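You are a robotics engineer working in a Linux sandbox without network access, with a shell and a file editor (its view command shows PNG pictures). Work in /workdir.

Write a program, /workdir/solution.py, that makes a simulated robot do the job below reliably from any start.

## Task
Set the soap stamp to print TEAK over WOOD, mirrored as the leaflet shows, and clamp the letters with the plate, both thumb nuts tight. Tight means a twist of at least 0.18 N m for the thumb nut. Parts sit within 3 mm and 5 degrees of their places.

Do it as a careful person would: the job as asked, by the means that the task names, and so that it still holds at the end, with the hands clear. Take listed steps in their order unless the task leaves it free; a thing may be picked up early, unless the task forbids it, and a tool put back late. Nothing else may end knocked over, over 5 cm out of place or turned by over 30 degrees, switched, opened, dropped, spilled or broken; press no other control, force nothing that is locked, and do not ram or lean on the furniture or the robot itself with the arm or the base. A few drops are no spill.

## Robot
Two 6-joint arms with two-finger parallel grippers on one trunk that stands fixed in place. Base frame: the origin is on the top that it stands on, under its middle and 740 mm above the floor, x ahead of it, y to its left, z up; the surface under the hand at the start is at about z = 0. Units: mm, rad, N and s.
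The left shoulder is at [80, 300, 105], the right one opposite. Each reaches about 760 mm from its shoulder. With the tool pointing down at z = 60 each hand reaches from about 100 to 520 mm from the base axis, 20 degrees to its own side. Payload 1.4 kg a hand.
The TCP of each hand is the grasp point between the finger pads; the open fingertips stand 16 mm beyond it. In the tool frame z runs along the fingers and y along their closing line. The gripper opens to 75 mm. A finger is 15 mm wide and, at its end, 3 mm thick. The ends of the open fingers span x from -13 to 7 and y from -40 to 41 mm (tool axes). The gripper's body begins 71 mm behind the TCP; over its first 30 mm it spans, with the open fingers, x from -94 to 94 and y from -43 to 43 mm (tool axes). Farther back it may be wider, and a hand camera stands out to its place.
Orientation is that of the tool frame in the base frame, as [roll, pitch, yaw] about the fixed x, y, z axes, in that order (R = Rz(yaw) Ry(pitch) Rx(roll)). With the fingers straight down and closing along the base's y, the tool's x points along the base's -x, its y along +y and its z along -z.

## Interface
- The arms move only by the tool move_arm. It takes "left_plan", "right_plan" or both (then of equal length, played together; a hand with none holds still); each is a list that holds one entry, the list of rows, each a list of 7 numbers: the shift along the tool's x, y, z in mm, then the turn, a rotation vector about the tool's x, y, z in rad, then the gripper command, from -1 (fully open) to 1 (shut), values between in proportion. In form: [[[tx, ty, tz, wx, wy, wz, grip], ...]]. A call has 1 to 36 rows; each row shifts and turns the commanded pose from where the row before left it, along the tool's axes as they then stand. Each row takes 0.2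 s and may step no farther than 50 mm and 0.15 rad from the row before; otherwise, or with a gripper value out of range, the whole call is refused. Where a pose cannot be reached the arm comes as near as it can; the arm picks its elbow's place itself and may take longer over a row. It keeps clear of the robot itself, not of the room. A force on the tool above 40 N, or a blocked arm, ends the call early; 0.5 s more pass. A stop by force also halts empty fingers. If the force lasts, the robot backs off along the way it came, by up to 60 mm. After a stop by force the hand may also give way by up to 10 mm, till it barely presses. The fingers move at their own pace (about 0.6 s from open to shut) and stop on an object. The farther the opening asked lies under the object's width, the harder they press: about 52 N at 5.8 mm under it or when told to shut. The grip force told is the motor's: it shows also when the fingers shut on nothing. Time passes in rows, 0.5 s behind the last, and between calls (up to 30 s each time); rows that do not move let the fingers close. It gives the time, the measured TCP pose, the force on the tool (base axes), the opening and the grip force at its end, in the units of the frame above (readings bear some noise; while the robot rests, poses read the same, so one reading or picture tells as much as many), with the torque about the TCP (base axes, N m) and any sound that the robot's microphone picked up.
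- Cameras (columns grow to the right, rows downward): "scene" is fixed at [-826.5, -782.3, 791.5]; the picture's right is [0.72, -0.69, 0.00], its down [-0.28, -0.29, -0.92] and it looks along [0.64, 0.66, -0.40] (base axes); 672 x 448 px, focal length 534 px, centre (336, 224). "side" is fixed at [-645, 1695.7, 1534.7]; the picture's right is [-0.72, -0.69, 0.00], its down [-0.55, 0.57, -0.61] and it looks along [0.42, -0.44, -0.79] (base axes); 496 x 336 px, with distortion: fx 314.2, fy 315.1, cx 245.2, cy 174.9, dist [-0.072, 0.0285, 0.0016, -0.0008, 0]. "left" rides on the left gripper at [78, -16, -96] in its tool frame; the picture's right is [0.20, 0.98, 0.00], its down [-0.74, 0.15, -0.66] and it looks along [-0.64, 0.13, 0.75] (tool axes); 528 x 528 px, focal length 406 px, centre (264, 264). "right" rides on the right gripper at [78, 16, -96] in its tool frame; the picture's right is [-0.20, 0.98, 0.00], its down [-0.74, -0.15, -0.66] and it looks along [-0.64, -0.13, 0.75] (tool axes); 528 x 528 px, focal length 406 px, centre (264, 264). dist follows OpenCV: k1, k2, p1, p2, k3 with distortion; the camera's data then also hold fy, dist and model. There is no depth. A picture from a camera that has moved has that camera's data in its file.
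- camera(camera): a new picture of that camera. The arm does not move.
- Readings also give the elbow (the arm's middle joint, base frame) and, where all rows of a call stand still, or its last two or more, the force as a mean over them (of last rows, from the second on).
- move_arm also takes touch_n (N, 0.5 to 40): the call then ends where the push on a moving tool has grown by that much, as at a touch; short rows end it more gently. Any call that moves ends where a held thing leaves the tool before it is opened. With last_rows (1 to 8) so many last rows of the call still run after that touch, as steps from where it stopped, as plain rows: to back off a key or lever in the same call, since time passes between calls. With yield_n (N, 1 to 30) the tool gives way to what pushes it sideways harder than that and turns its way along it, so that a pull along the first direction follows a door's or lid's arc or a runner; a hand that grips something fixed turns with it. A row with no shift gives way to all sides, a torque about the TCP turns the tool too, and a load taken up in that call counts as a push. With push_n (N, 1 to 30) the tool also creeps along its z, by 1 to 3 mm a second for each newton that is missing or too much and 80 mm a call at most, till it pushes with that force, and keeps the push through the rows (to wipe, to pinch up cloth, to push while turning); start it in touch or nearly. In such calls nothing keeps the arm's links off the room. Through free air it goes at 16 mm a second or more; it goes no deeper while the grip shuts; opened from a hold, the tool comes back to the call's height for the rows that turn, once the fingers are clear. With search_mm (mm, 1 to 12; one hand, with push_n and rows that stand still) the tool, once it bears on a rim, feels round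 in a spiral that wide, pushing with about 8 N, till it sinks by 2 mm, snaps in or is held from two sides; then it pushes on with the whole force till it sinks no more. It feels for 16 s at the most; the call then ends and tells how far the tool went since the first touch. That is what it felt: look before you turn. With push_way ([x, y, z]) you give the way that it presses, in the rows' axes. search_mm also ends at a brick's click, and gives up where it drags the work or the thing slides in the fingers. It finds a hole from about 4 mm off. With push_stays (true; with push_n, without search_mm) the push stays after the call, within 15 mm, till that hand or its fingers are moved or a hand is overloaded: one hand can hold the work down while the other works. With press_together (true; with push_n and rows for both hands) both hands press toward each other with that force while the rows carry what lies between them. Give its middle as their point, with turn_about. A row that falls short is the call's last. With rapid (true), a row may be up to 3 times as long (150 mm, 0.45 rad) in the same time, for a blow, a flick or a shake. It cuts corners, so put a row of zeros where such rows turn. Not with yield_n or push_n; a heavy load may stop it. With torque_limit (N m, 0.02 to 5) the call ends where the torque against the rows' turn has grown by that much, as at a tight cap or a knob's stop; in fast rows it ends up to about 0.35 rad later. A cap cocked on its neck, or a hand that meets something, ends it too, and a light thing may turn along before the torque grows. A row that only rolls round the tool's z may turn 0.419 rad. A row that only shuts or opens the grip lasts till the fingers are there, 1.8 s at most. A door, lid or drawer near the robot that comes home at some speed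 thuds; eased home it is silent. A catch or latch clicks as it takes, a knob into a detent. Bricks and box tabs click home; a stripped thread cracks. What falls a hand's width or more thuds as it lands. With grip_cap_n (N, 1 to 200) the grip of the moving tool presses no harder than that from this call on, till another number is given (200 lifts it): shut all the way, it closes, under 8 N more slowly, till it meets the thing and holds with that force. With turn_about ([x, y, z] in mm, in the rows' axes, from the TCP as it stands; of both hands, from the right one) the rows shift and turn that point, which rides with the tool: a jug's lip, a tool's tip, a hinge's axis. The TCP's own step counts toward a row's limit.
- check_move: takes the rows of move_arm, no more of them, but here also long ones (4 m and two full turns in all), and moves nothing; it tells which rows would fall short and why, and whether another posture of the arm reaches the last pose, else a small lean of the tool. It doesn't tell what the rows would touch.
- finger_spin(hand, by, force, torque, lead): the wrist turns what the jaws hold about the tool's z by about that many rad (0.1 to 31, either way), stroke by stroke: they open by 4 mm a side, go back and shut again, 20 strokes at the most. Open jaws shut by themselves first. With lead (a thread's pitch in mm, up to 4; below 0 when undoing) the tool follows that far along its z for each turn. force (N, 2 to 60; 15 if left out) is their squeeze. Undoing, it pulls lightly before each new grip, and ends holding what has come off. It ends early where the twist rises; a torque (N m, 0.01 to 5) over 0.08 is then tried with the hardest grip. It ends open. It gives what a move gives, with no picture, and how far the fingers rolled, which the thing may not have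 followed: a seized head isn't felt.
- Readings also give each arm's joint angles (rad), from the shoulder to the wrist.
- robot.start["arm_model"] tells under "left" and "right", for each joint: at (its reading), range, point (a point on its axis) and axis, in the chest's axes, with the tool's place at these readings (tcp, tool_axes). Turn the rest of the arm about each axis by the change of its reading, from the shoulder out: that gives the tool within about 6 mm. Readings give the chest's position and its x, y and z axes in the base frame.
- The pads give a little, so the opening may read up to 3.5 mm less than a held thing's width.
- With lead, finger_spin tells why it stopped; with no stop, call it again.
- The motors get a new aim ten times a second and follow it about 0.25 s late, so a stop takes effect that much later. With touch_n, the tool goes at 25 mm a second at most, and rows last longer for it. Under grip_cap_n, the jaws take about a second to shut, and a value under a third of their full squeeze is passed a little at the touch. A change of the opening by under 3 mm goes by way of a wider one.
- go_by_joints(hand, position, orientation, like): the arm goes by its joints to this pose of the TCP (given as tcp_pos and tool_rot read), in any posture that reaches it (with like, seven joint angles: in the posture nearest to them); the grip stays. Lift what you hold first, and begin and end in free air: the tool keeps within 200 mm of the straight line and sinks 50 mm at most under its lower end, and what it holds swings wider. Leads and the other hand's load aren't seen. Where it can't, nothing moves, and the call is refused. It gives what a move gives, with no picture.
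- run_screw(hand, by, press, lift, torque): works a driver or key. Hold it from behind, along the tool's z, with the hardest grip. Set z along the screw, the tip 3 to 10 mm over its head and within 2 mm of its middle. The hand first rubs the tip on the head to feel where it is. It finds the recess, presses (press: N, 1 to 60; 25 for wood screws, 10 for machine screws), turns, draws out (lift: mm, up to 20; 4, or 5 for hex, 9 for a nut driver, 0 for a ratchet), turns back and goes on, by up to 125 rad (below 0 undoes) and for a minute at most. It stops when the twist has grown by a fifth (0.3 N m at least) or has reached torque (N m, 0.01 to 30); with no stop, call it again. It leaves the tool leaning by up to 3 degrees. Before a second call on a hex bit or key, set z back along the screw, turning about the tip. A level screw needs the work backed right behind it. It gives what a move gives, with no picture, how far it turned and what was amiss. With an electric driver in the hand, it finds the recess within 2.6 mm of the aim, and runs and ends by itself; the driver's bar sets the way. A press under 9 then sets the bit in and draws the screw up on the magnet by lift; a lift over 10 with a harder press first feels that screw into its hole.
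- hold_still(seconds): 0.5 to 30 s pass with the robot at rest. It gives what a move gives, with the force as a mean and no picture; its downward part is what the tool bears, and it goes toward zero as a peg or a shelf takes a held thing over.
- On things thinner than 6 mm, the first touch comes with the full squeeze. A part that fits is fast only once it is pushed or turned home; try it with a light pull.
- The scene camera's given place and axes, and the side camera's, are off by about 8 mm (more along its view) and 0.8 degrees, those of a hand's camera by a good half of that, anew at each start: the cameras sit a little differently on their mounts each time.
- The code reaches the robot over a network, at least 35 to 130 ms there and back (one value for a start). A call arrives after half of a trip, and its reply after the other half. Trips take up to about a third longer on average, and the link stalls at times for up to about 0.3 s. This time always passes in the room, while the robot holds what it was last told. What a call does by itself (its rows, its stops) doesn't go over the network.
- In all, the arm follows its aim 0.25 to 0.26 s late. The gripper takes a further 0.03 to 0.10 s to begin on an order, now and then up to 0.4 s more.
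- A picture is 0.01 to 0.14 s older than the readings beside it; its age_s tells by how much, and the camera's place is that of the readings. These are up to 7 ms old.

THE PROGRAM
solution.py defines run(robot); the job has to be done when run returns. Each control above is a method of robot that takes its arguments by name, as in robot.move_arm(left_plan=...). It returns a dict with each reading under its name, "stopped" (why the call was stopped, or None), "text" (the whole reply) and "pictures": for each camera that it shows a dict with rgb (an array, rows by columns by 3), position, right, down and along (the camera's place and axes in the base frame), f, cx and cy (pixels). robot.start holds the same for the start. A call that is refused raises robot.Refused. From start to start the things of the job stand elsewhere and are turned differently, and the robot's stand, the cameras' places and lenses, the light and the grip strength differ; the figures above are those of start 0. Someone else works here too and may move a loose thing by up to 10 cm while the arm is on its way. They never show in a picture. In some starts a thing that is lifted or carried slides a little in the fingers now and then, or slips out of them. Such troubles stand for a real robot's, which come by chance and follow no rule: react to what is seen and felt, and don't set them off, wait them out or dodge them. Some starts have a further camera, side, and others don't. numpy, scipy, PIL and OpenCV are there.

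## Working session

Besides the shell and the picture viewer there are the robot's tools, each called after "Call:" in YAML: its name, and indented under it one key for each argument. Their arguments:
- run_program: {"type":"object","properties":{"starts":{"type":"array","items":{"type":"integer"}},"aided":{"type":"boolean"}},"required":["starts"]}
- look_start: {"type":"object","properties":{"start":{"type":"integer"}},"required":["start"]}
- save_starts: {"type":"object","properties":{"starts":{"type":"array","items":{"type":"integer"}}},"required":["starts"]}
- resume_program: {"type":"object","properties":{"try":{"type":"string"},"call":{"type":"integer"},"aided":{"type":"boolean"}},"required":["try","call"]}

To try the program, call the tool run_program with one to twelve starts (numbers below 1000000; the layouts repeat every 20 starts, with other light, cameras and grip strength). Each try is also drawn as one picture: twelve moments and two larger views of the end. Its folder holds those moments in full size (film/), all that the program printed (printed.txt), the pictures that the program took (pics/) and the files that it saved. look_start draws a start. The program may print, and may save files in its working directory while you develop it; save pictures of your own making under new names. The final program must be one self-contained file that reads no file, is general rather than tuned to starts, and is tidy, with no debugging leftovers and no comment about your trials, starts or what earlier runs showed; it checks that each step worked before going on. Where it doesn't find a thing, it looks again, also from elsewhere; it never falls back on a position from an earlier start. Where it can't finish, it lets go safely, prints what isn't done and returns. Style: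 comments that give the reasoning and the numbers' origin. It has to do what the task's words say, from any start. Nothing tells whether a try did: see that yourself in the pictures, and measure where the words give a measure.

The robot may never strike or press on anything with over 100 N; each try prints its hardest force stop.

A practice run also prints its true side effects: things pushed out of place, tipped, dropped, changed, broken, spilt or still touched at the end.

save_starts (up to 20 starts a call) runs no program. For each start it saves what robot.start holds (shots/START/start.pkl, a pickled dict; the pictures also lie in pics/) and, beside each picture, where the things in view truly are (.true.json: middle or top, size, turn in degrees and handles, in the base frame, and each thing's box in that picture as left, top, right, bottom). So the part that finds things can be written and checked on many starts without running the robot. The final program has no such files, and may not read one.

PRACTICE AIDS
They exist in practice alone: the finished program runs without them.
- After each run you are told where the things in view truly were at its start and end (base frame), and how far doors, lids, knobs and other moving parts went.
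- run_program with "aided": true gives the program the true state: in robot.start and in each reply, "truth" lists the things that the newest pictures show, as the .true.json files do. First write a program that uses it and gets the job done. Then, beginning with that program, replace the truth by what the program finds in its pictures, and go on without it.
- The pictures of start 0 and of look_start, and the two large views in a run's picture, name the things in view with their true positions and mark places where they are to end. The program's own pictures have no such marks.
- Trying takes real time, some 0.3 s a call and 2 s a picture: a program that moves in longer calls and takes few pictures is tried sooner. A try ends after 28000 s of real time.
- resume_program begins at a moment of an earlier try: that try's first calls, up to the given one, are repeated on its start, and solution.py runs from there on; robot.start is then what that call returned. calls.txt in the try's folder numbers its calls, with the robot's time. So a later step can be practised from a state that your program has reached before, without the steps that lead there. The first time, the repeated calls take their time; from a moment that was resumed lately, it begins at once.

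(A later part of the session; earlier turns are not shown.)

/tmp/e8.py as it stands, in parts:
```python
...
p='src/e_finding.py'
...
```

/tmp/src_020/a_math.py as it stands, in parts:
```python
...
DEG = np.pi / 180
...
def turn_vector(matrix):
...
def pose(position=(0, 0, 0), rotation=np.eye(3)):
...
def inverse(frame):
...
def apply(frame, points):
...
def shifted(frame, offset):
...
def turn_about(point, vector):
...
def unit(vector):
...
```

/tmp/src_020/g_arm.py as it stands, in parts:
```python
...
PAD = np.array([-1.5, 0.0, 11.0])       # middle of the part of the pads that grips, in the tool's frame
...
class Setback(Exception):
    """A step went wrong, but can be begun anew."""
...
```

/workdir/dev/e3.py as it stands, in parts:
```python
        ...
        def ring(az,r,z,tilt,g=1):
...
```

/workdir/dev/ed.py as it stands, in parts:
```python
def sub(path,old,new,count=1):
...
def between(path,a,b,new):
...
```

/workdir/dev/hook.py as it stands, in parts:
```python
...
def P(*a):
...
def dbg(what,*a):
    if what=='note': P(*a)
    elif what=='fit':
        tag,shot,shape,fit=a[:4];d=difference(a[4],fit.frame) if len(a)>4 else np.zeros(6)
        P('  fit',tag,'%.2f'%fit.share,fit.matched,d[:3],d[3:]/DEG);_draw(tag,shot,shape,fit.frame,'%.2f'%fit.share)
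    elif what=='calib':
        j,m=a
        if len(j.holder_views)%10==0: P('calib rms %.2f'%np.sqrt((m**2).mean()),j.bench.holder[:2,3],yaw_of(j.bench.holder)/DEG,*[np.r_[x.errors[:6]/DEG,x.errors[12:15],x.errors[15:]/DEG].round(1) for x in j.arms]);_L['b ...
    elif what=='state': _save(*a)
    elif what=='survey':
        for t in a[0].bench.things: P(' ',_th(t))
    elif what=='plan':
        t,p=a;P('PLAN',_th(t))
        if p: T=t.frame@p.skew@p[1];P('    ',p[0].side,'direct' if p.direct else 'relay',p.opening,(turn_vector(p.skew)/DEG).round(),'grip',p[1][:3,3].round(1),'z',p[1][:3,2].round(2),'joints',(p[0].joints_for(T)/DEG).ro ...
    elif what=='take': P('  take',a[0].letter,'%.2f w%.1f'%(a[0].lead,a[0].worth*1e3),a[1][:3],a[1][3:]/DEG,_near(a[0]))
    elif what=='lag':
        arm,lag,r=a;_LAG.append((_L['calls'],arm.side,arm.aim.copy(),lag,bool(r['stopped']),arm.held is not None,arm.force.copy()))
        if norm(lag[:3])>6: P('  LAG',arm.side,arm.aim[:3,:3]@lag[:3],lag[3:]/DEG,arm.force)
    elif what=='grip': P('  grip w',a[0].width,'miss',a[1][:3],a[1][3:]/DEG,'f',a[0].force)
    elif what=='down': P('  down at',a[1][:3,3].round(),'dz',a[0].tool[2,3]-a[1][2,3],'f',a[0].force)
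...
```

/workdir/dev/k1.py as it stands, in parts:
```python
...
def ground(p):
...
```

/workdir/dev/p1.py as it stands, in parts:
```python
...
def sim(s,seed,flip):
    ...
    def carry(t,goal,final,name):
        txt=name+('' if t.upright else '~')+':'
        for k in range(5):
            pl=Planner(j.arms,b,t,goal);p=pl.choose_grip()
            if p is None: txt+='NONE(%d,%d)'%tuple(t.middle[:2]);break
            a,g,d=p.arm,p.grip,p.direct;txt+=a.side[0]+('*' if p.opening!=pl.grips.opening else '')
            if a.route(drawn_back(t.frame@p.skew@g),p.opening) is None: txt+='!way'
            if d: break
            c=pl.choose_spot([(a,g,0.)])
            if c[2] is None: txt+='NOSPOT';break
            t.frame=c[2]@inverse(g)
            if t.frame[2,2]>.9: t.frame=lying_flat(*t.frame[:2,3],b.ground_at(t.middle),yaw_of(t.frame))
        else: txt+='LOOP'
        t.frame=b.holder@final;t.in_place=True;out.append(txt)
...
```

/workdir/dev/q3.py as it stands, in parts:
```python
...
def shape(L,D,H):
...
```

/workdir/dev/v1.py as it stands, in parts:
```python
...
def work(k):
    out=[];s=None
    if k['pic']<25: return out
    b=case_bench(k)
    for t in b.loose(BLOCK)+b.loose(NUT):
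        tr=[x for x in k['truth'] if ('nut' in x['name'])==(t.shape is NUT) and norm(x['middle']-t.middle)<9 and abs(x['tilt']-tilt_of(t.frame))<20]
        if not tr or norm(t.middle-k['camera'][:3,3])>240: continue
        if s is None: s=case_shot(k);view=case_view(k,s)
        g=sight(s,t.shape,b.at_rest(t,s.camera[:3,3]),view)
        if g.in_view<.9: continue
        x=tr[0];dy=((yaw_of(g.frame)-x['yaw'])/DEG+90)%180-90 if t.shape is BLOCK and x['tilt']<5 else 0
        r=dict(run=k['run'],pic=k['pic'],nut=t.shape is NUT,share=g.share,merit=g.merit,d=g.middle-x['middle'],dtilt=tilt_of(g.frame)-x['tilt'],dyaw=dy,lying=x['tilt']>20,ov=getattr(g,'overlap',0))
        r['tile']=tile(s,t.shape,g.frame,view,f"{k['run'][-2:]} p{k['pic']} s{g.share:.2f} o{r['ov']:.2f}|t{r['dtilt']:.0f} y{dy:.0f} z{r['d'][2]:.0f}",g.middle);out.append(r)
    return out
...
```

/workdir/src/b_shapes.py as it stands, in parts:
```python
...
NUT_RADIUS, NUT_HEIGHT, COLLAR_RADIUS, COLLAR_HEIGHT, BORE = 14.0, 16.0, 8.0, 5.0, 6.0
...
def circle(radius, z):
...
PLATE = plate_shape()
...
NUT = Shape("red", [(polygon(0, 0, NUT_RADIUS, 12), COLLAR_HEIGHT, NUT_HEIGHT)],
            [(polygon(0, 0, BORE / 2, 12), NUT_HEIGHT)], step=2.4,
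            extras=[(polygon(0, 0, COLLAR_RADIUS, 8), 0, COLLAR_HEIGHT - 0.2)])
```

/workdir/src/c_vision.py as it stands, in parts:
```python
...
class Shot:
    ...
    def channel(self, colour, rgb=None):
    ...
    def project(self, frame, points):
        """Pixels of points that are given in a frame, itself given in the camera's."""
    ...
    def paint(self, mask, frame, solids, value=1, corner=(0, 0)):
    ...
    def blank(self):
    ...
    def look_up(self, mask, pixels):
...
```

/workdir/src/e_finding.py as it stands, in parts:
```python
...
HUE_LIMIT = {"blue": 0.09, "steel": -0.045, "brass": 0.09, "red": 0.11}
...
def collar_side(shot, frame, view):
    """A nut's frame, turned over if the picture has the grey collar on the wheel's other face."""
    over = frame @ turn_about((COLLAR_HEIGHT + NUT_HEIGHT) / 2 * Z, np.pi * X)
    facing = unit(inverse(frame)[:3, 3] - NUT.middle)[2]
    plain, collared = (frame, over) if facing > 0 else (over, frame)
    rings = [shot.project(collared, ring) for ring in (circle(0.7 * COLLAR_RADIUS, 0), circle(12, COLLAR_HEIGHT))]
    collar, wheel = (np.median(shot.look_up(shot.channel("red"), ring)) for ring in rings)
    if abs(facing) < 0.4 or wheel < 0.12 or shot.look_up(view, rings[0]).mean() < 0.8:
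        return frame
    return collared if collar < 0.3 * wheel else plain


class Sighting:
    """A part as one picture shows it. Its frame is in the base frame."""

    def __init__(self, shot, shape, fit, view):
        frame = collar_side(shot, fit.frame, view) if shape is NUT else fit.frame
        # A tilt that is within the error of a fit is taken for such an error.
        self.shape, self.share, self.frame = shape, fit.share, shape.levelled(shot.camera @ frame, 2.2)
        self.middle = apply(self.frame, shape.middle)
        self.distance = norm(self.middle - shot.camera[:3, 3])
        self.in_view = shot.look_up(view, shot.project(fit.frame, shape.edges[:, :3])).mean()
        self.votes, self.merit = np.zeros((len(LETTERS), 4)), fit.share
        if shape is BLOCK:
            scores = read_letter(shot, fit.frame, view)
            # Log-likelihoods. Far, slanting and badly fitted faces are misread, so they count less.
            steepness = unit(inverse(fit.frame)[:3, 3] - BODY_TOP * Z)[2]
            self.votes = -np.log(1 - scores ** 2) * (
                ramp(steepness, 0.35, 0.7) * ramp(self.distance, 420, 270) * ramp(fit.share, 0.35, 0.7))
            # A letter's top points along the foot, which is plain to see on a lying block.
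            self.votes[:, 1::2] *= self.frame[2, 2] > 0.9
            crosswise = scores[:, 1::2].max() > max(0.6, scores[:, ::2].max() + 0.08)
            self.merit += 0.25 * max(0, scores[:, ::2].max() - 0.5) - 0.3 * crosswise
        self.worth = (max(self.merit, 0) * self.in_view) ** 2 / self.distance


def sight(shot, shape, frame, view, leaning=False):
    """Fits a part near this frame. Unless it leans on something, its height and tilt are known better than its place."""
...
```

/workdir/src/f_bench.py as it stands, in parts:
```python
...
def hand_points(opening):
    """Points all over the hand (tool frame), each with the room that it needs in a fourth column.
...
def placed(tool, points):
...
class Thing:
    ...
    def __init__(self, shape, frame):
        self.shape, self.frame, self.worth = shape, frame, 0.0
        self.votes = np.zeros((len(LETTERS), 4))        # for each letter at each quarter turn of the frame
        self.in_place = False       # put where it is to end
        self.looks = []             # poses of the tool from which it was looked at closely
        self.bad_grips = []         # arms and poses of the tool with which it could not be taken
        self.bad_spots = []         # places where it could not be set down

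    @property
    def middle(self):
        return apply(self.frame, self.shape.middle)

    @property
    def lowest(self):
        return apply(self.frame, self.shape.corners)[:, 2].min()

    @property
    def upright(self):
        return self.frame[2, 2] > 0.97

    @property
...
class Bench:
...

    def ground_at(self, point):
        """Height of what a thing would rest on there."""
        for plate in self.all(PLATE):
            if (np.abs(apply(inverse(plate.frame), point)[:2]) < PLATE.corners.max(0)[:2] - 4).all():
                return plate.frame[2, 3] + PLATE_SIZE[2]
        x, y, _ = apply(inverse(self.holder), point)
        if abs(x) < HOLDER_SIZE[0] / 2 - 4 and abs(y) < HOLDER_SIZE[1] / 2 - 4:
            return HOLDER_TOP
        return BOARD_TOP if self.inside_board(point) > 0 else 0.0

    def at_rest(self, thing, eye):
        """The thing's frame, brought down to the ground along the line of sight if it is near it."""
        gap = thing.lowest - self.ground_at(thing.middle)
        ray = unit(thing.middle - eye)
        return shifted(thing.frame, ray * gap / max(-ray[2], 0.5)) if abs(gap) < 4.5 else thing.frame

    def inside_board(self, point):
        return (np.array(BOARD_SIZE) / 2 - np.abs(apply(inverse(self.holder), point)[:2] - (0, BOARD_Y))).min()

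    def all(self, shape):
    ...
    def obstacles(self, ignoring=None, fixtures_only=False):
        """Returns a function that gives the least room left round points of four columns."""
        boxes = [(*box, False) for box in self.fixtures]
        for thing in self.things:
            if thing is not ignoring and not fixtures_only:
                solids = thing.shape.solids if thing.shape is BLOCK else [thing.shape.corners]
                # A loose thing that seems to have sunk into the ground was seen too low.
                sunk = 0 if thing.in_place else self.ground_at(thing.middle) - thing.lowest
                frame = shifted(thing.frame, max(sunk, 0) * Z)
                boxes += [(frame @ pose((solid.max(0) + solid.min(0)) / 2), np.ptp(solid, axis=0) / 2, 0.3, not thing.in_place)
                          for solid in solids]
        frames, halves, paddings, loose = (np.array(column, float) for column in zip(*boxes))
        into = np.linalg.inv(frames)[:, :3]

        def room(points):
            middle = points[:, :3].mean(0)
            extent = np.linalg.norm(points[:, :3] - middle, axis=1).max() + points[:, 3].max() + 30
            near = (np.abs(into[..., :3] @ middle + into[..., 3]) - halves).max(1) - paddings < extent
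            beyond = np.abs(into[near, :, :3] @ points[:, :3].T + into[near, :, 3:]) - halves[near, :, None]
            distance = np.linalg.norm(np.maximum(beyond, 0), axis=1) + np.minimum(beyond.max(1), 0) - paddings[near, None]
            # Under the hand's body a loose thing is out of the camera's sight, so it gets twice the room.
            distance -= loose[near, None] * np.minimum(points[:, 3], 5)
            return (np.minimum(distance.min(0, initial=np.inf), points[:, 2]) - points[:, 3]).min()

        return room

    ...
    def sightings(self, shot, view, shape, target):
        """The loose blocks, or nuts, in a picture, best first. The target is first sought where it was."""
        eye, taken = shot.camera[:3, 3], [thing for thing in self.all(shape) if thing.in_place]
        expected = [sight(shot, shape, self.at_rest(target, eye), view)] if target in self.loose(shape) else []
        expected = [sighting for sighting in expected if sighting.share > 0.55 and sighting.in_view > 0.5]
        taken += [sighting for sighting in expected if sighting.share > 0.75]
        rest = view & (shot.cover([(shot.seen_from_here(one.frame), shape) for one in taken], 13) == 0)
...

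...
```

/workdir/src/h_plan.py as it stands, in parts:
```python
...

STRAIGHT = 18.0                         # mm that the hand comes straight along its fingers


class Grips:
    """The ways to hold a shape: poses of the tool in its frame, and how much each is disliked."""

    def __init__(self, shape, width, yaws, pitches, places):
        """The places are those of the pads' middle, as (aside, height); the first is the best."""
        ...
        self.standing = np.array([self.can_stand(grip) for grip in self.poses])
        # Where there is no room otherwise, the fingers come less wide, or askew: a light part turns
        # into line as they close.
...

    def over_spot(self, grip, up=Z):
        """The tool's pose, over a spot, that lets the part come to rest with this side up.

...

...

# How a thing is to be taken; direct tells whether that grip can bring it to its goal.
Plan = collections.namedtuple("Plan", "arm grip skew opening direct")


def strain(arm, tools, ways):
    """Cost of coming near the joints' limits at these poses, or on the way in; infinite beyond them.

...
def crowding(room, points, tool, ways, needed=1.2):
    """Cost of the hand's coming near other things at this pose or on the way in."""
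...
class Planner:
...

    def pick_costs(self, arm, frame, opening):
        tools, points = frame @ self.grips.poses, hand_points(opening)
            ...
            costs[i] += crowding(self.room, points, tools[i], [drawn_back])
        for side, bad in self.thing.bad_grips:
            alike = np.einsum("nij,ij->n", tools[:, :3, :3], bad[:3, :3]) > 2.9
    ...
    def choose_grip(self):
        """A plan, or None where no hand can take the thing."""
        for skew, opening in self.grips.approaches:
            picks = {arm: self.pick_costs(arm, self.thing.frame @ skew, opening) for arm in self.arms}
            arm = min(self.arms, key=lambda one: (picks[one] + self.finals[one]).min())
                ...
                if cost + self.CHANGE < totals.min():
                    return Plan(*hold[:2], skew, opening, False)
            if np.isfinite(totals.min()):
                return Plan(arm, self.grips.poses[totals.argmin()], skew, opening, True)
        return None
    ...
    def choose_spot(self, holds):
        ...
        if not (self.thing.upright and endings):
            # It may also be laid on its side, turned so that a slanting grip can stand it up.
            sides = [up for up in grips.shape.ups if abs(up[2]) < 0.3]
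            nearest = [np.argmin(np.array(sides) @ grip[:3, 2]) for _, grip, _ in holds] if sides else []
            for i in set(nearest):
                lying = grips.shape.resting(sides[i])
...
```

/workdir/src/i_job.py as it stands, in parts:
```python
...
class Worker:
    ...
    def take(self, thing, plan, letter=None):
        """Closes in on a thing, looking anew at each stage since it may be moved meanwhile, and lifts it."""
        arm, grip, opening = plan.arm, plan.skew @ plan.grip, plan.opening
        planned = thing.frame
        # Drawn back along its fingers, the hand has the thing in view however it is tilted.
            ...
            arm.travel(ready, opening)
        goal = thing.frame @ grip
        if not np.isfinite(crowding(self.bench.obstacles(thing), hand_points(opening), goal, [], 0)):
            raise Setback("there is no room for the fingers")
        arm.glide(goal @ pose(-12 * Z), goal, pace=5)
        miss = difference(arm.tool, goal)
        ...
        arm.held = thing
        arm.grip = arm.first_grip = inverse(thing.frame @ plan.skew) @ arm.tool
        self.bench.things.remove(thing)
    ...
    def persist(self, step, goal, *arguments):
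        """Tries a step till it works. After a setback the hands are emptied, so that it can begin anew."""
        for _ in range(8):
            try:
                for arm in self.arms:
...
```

View /workdir/pics/m.png

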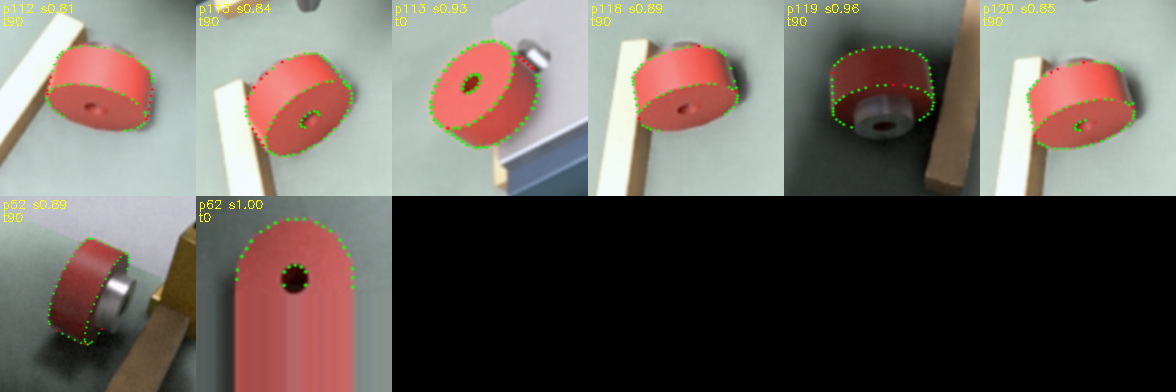

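```bash
cd /workdir && cat > /tmp/e6.py <<'EOF'
exec(open('/workdir/dev/ed.py').read())
E='/workdir/src/e_finding.py'
between(E,"    rings = [shot.project(collared","class Sighting",'''    on_wheel = view & (cv2.erode(shot.paint(shot.blank(), frame, NUT.solids), np.ones((3, 3), np.uint8)) > 0)
    rings = [shot.project(collared, ring) for ring in (circle(0.7 * COLLAR_RADIUS, 0), circle(12, COLLAR_HEIGHT))]
    collar, wheel = (shot.look_up(shot.channel("red"), ring[shot.look_up(on_wheel, ring)]) for ring in rings)
    if abs(facing) < 0.3 or min(len(collar), len(wheel)) < 6 or np.median(wheel) < HUE_LIMIT["red"]:
        return frame
    return collared if np.median(collar) < 0.3 * np.median(wheel) else plain


''')
H='/workdir/src/h_plan.py'
between(H,"        # Where there is no room otherwise, the fingers come less wide","    def over_spot",'''        # Where there is no room otherwise, the fingers come less wide, or askew, as a small part turns
        # into line when they close; at the last, their tips may brush the ground.
        skews = sorted(itertools.product((0, -15, 15, -25, 25), [0], (0, -22, 22)), key=norm)[1:] if width < 40 else []
        self.approaches = [Approach(pose(), self.opening, 1.2), Approach(pose(), width + 7, 1.2)]
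        self.approaches += [Approach(turn_about(PAD, np.array(skew) * DEG), width + 16, 1.2) for skew in skews]
        self.approaches += [Approach(pose(), width + 8, room) for room in (-1, -2.5)]

''')
sub(H,'''STRAIGHT = 18.0                         # mm that the hand comes straight along its fingers
''','''STRAIGHT = 18.0         # mm that the hand comes straight along its fingers

# How the hand comes to a grip: turned off it by a skew, how wide open, and with what room to spare.
Approach = collections.namedtuple("Approach", "skew opening room")
# How a thing is to be taken; direct tells whether that grip can bring it to its goal.
Plan = collections.namedtuple("Plan", "arm grip approach direct")
''')
sub(H,'''# How a thing is to be taken; direct tells whether that grip can bring it to its goal.
Plan = collections.namedtuple("Plan", "arm grip skew opening direct")


def strain''','''
def strain''')
between(H,"    def pick_costs(","        for side, bad in",'''    def pick_costs(self, arm, approach):
        frame = self.bench.settled(self.thing)
        tools, points = frame @ self.grips.poses @ approach.skew, hand_points(approach.opening)
        costs = strain(arm, tools, [drawn_back]) + 0.5 * (1 + tools[:, 2, 2]) + np.where(tools[:, 2, 2] < -0.5, 0, np.inf)
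        for i in np.flatnonzero(np.isfinite(costs)):
            costs[i] += crowding(self.room, points, tools[i], [drawn_back], approach.room)
''')
sub(H,'''        for skew, opening in self.grips.approaches:
            picks = {arm: self.pick_costs(arm, self.thing.frame @ skew, opening) for arm in self.arms}''','''        for approach in self.grips.approaches:
            picks = {arm: self.pick_costs(arm, approach) for arm in self.arms}''')
sub(H,"Plan(*hold[:2], skew, opening, False)","Plan(*hold[:2], approach, False)")
sub(H,"[totals.argmin()], skew, opening, True)","[totals.argmin()], approach, True)")
sub(H,'''            # It may also be laid on its side, turned so that a slanting grip can stand it up.
            sides = [up for up in grips.shape.ups if abs(up[2]) < 0.3]
            nearest = [np.argmin(np.array(sides) @ grip[:3, 2]) for _, grip, _ in holds] if sides else []
''','''            # It may also be laid on its side, turned so that a slanting grip can stand it up.
            sides = [up for up in grips.shape.ups if abs(up[2]) < 0.3]
            nearest = [np.argmin(np.array(sides) @ grip[:3, 2]) for _, grip, _ in holds] if sides else []
''')
F='/workdir/src/f_bench.py'
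sub(F,'''                # A loose thing that seems to have sunk into the ground was seen too low.
                sunk = 0 if thing.in_place else self.ground_at(thing.middle) - thing.lowest
                frame = shifted(thing.frame, max(sunk, 0) * Z)
''','''                frame = self.settled(thing)
''')
between(F,"    def at_rest(","    def inside_board",'''    def settled(self, thing, ray=-Z):
        """A loose thing's frame, brought to the ground along a ray if it was seen near it."""
        gap = apply(thing.frame, thing.shape.corners)[:, 2].min() - self.ground_at(thing.middle, thing)
        return shifted(thing.frame, ray * gap / max(-ray[2], 0.5) * (abs(gap) < 6 and not thing.in_place))

''')
sub(F,"sight(shot, shape, self.at_rest(target, eye), view)","sight(shot, shape, self.settled(target, unit(target.middle - eye)), view)")
sub(F,'''    @property
    def lowest(self):
        return apply(self.frame, self.shape.corners)[:, 2].min()

''','')
sub(F,'''    def ground_at(self, point):
        """Height of what a thing would rest on there."""
        for plate in self.all(PLATE):
            if (np.abs(apply(inverse(plate.frame), point)[:2]) < PLATE.corners.max(0)[:2] - 4).all():
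''','''    def ground_at(self, point, thing=None):
        """Height of what a thing would rest on there."""
        for plate in self.all(PLATE):
            if plate is not thing and (np.abs(apply(inverse(plate.frame), point)[:2]) < PLATE.corners.max(0)[:2] - 4).all():
''')
I='/workdir/src/i_job.py'
sub(I,"        arm, grip, opening = plan.arm, plan.skew @ plan.grip, plan.opening\n","        arm, grip, opening = plan.arm, plan.grip @ plan.approach.skew, plan.approach.opening\n")
sub(I,'''        goal = thing.frame @ grip
        if not np.isfinite(crowding(self.bench.obstacles(thing), hand_points(opening), goal, [], 0)):
            raise Setback("there is no room for the fingers")
''','''        if self.bench.obstacles(thing)(placed(self.bench.settled(thing) @ grip, hand_points(opening))) < plan.approach.room - 1.2:
            raise Setback("there is no room for the fingers")
        goal = thing.frame @ grip
''')
sub(I,"inverse(thing.frame @ plan.skew) @ arm.tool","plan.grip @ inverse(goal) @ arm.tool")
sub(I,"        for _ in range(8):\n            try:","        for _ in range(12):\n            try:")
sub('/workdir/dev/hook.py',"T=t.frame@p.skew@p[1];P('    ',p[0].side,'direct' if p.direct else 'relay',p.opening,(turn_vector(p.skew)/DEG).round(),","T=t.frame@p[1]@p.approach.skew;P('    ',p[0].side,'direct' if p.direct else 'relay',p.approach.opening,p.approach.room,(turn_vector(p.approach.skew)/DEG).round(),")
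sub('/workdir/dev/p1.py',"p.opening!=pl","p.approach.opening!=pl")
sub('/workdir/dev/p1.py',"t.frame@p.skew@g),p.opening)","t.frame@g@p.approach.skew),p.approach.opening)")
sub('/workdir/dev/p1.py',"t.frame[2,2]>.9","t.frame[2,2]>.5")
sub('/workdir/dev/v1.py',"b.at_rest(t,s.camera[:3,3])","b.settled(t,unit(t.middle-s.camera[:3,3]))")
EOF
python3 /tmp/e6.py && ./build.sh dev && python3 dev/v4.py 021_start65:112 021_start65:113 021_start65:118 021_start65:119 021_start65:120 021_start70:52 020_start58:109 020_start58:110 020_start58:116 | grep -v true; grep -E "feel" runs/021_start65/log.txt | sed -n '1,12p;50,56p' | cut -c1-120; python3 dev/ov.py 021_start63 67 68 69 w=500
```

```text
built 0.6 s
021_start65:112 share 0.81 inview 1.00 [246.4   2.3  23.3] axis [-0.94 -0.33 -0.  ]
021_start65:113 share 0.84 inview 1.00 [247.1   1.7  23.2] axis [-0.94 -0.34 -0.  ]
021_start65:113 share 0.93 inview 1.00 [327.1  53.8  37.4] axis [ 0. -0.  1.]
021_start65:118 share 0.89 inview 1.00 [247.1   1.5  23.2] axis [-0.94 -0.34 -0.  ]
021_start65:119 share 0.96 inview 1.00 [247.9   1.3  23.7] axis [-0.95 -0.32 -0.  ]
021_start65:120 share 0.85 inview 1.00 [247.1   1.2  23.3] axis [-0.94 -0.34 -0.  ]
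021_start70:52 share 0.89 inview 1.00 [ 391.1 -255.7   23.3] axis [ 0.7  -0.72  0.  ]
020_start58:109 share 0.97 inview 1.00 [289.8  60.6  16.3] axis [0. 0. 1.]
020_start58:109 share 0.61 inview 1.00 [221.5 -73.2  21.7] axis [-0.03 -1.    0.  ]
020_start58:110 share 0.80 inview 1.00 [221.7 -78.3  22. ] axis [0.03 1.   0.  ]
020_start58:110 share 0.96 inview 1.00 [290.4  60.8  16. ] axis [-0. -0.  1.]
020_start58:116 share 0.83 inview 1.00 [221.2 -74.9  23.2] axis [0.03 1.   0.  ]
[c84 p35 t169]    feel [ 1.08 -0.88  0.17] 25.96 f [-1.83  1.77 -1.1 ]
[c85 p35 t170]    feel [0.56 0.36 0.29] 22.78 f [ 0.32 -0.99 -0.6 ]
[c86 p35 t171]    feel [ 0.95 -0.47  0.18] 19.59 f [-0.6  -0.01 -0.4 ]
[c87 p35 t172]    feel [ 1.44 -0.92  0.29] 16.55 f [ 0.51 -0.59 -1.1 ]
[c89 p36 t174]    feel [ 1.63 -0.08  0.26] 14.49 f [ 2.84 -2.35  2.6 ]
[c91 p37 t175]    feel [1.51 0.15 0.24] 13.86 f [ 2.62 -1.15  6.1 ]
[c94 p38 t178]    feel [1.4  0.12 0.24] 13.75 f [ 1.13 -1.88  6.3 ]
[c97 p39 t181]    feel [ 1.16 -0.17  0.18] 14.12 f [ 2.11 -0.56  4.5 ]
[c100 p40 t183]    feel [ 1.5  -0.41  0.19] 14.05 f [-0.33  1.39  3.3 ]
[c103 p41 t186]    feel [ 2.01 -0.44  0.24] 14.28 f [ 3.54 -2.04  4.7 ]
[c106 p42 t189]    feel [ 2.28 -1.09  0.23] 13.96 f [ 2.52 -1.25  6.8 ]
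[c108 p43 t190]    feel [ 1.9  -1.    0.19] 13.45 f [ 2.04 -2.06  9.  ]
[c216 p81 t295]    feel [ 3.32 -1.1   0.49] 13.93 f [ 1.33 -1.68  7.4 ]
[c219 p82 t298]    feel [ 3.   -1.74  0.42] 13.86 f [ 2.73 -1.85  7.7 ]
[c222 p83 t301]    feel [ 3.14 -1.87  0.44] 13.99 f [ 2.46 -3.16  6.  ]
[c225 p84 t304]    feel [ 3.38 -1.75  0.42] 13.76 f [ 1.74 -2.37  7.9 ]
[c228 p85 t307]    feel [ 3.6  -1.82  0.47] 13.47 f [ 1.83 -1.77  8.4 ]
[c231 p86 t310]    feel [ 2.99 -1.45  0.51] 13.98 f [ 3.33 -1.64  6.7 ]
[c234 p87 t314]    feel [ 3.13 -1.14  0.58] 13.64 f [ 2.94 -2.05  7.9 ]
```

View /workdir/pics/m.png

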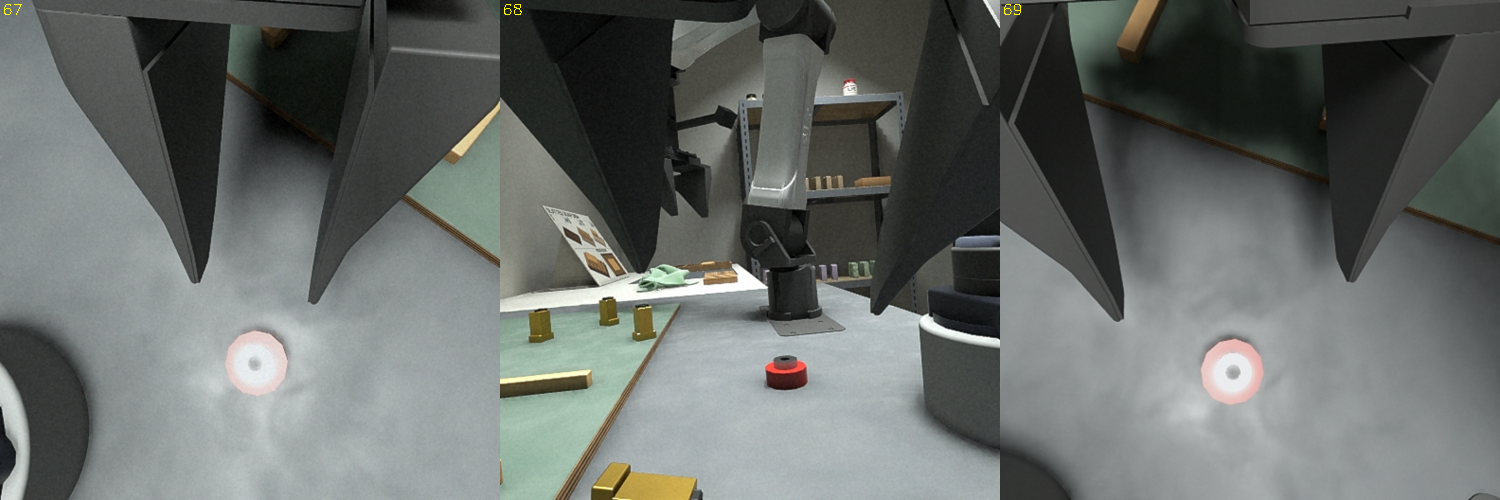

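```bash
cd /workdir && ls && wc -l src/* && cat build.sh && ls runs | tail -20
```

```text
build.sh
dev
pics
runs
shots
solution.py
src
start0
t.py
    89 src/a_math.py
   161 src/b_shapes.py
   255 src/c_vision.py
    45 src/d_kin.py
   239 src/e_finding.py
   272 src/f_bench.py
   240 src/g_arm.py
   239 src/h_plan.py
   342 src/i_job.py
   386 src/j_steps.py
  2268 total
#!/bin/bash
# ./build.sh dev|final
cd /workdir
if [ "$1" = final ]; then cat src/[a-z]_*.py | grep -v '#DBG' > solution.py; else cat src/[a-z]_*.py dev/hook.py $2 > solution.py; fi
python3 -c "
import time;t=time.time()
import solution;print('built',round(time.time()-t,1),'s')"
020_start52
020_start53
020_start54
020_start55
020_start56
020_start57
020_start58
020_start59
021_start60
021_start61
021_start62
021_start63
021_start64
021_start65
021_start66
021_start67
021_start68
021_start70
021_start75
021_start78
```

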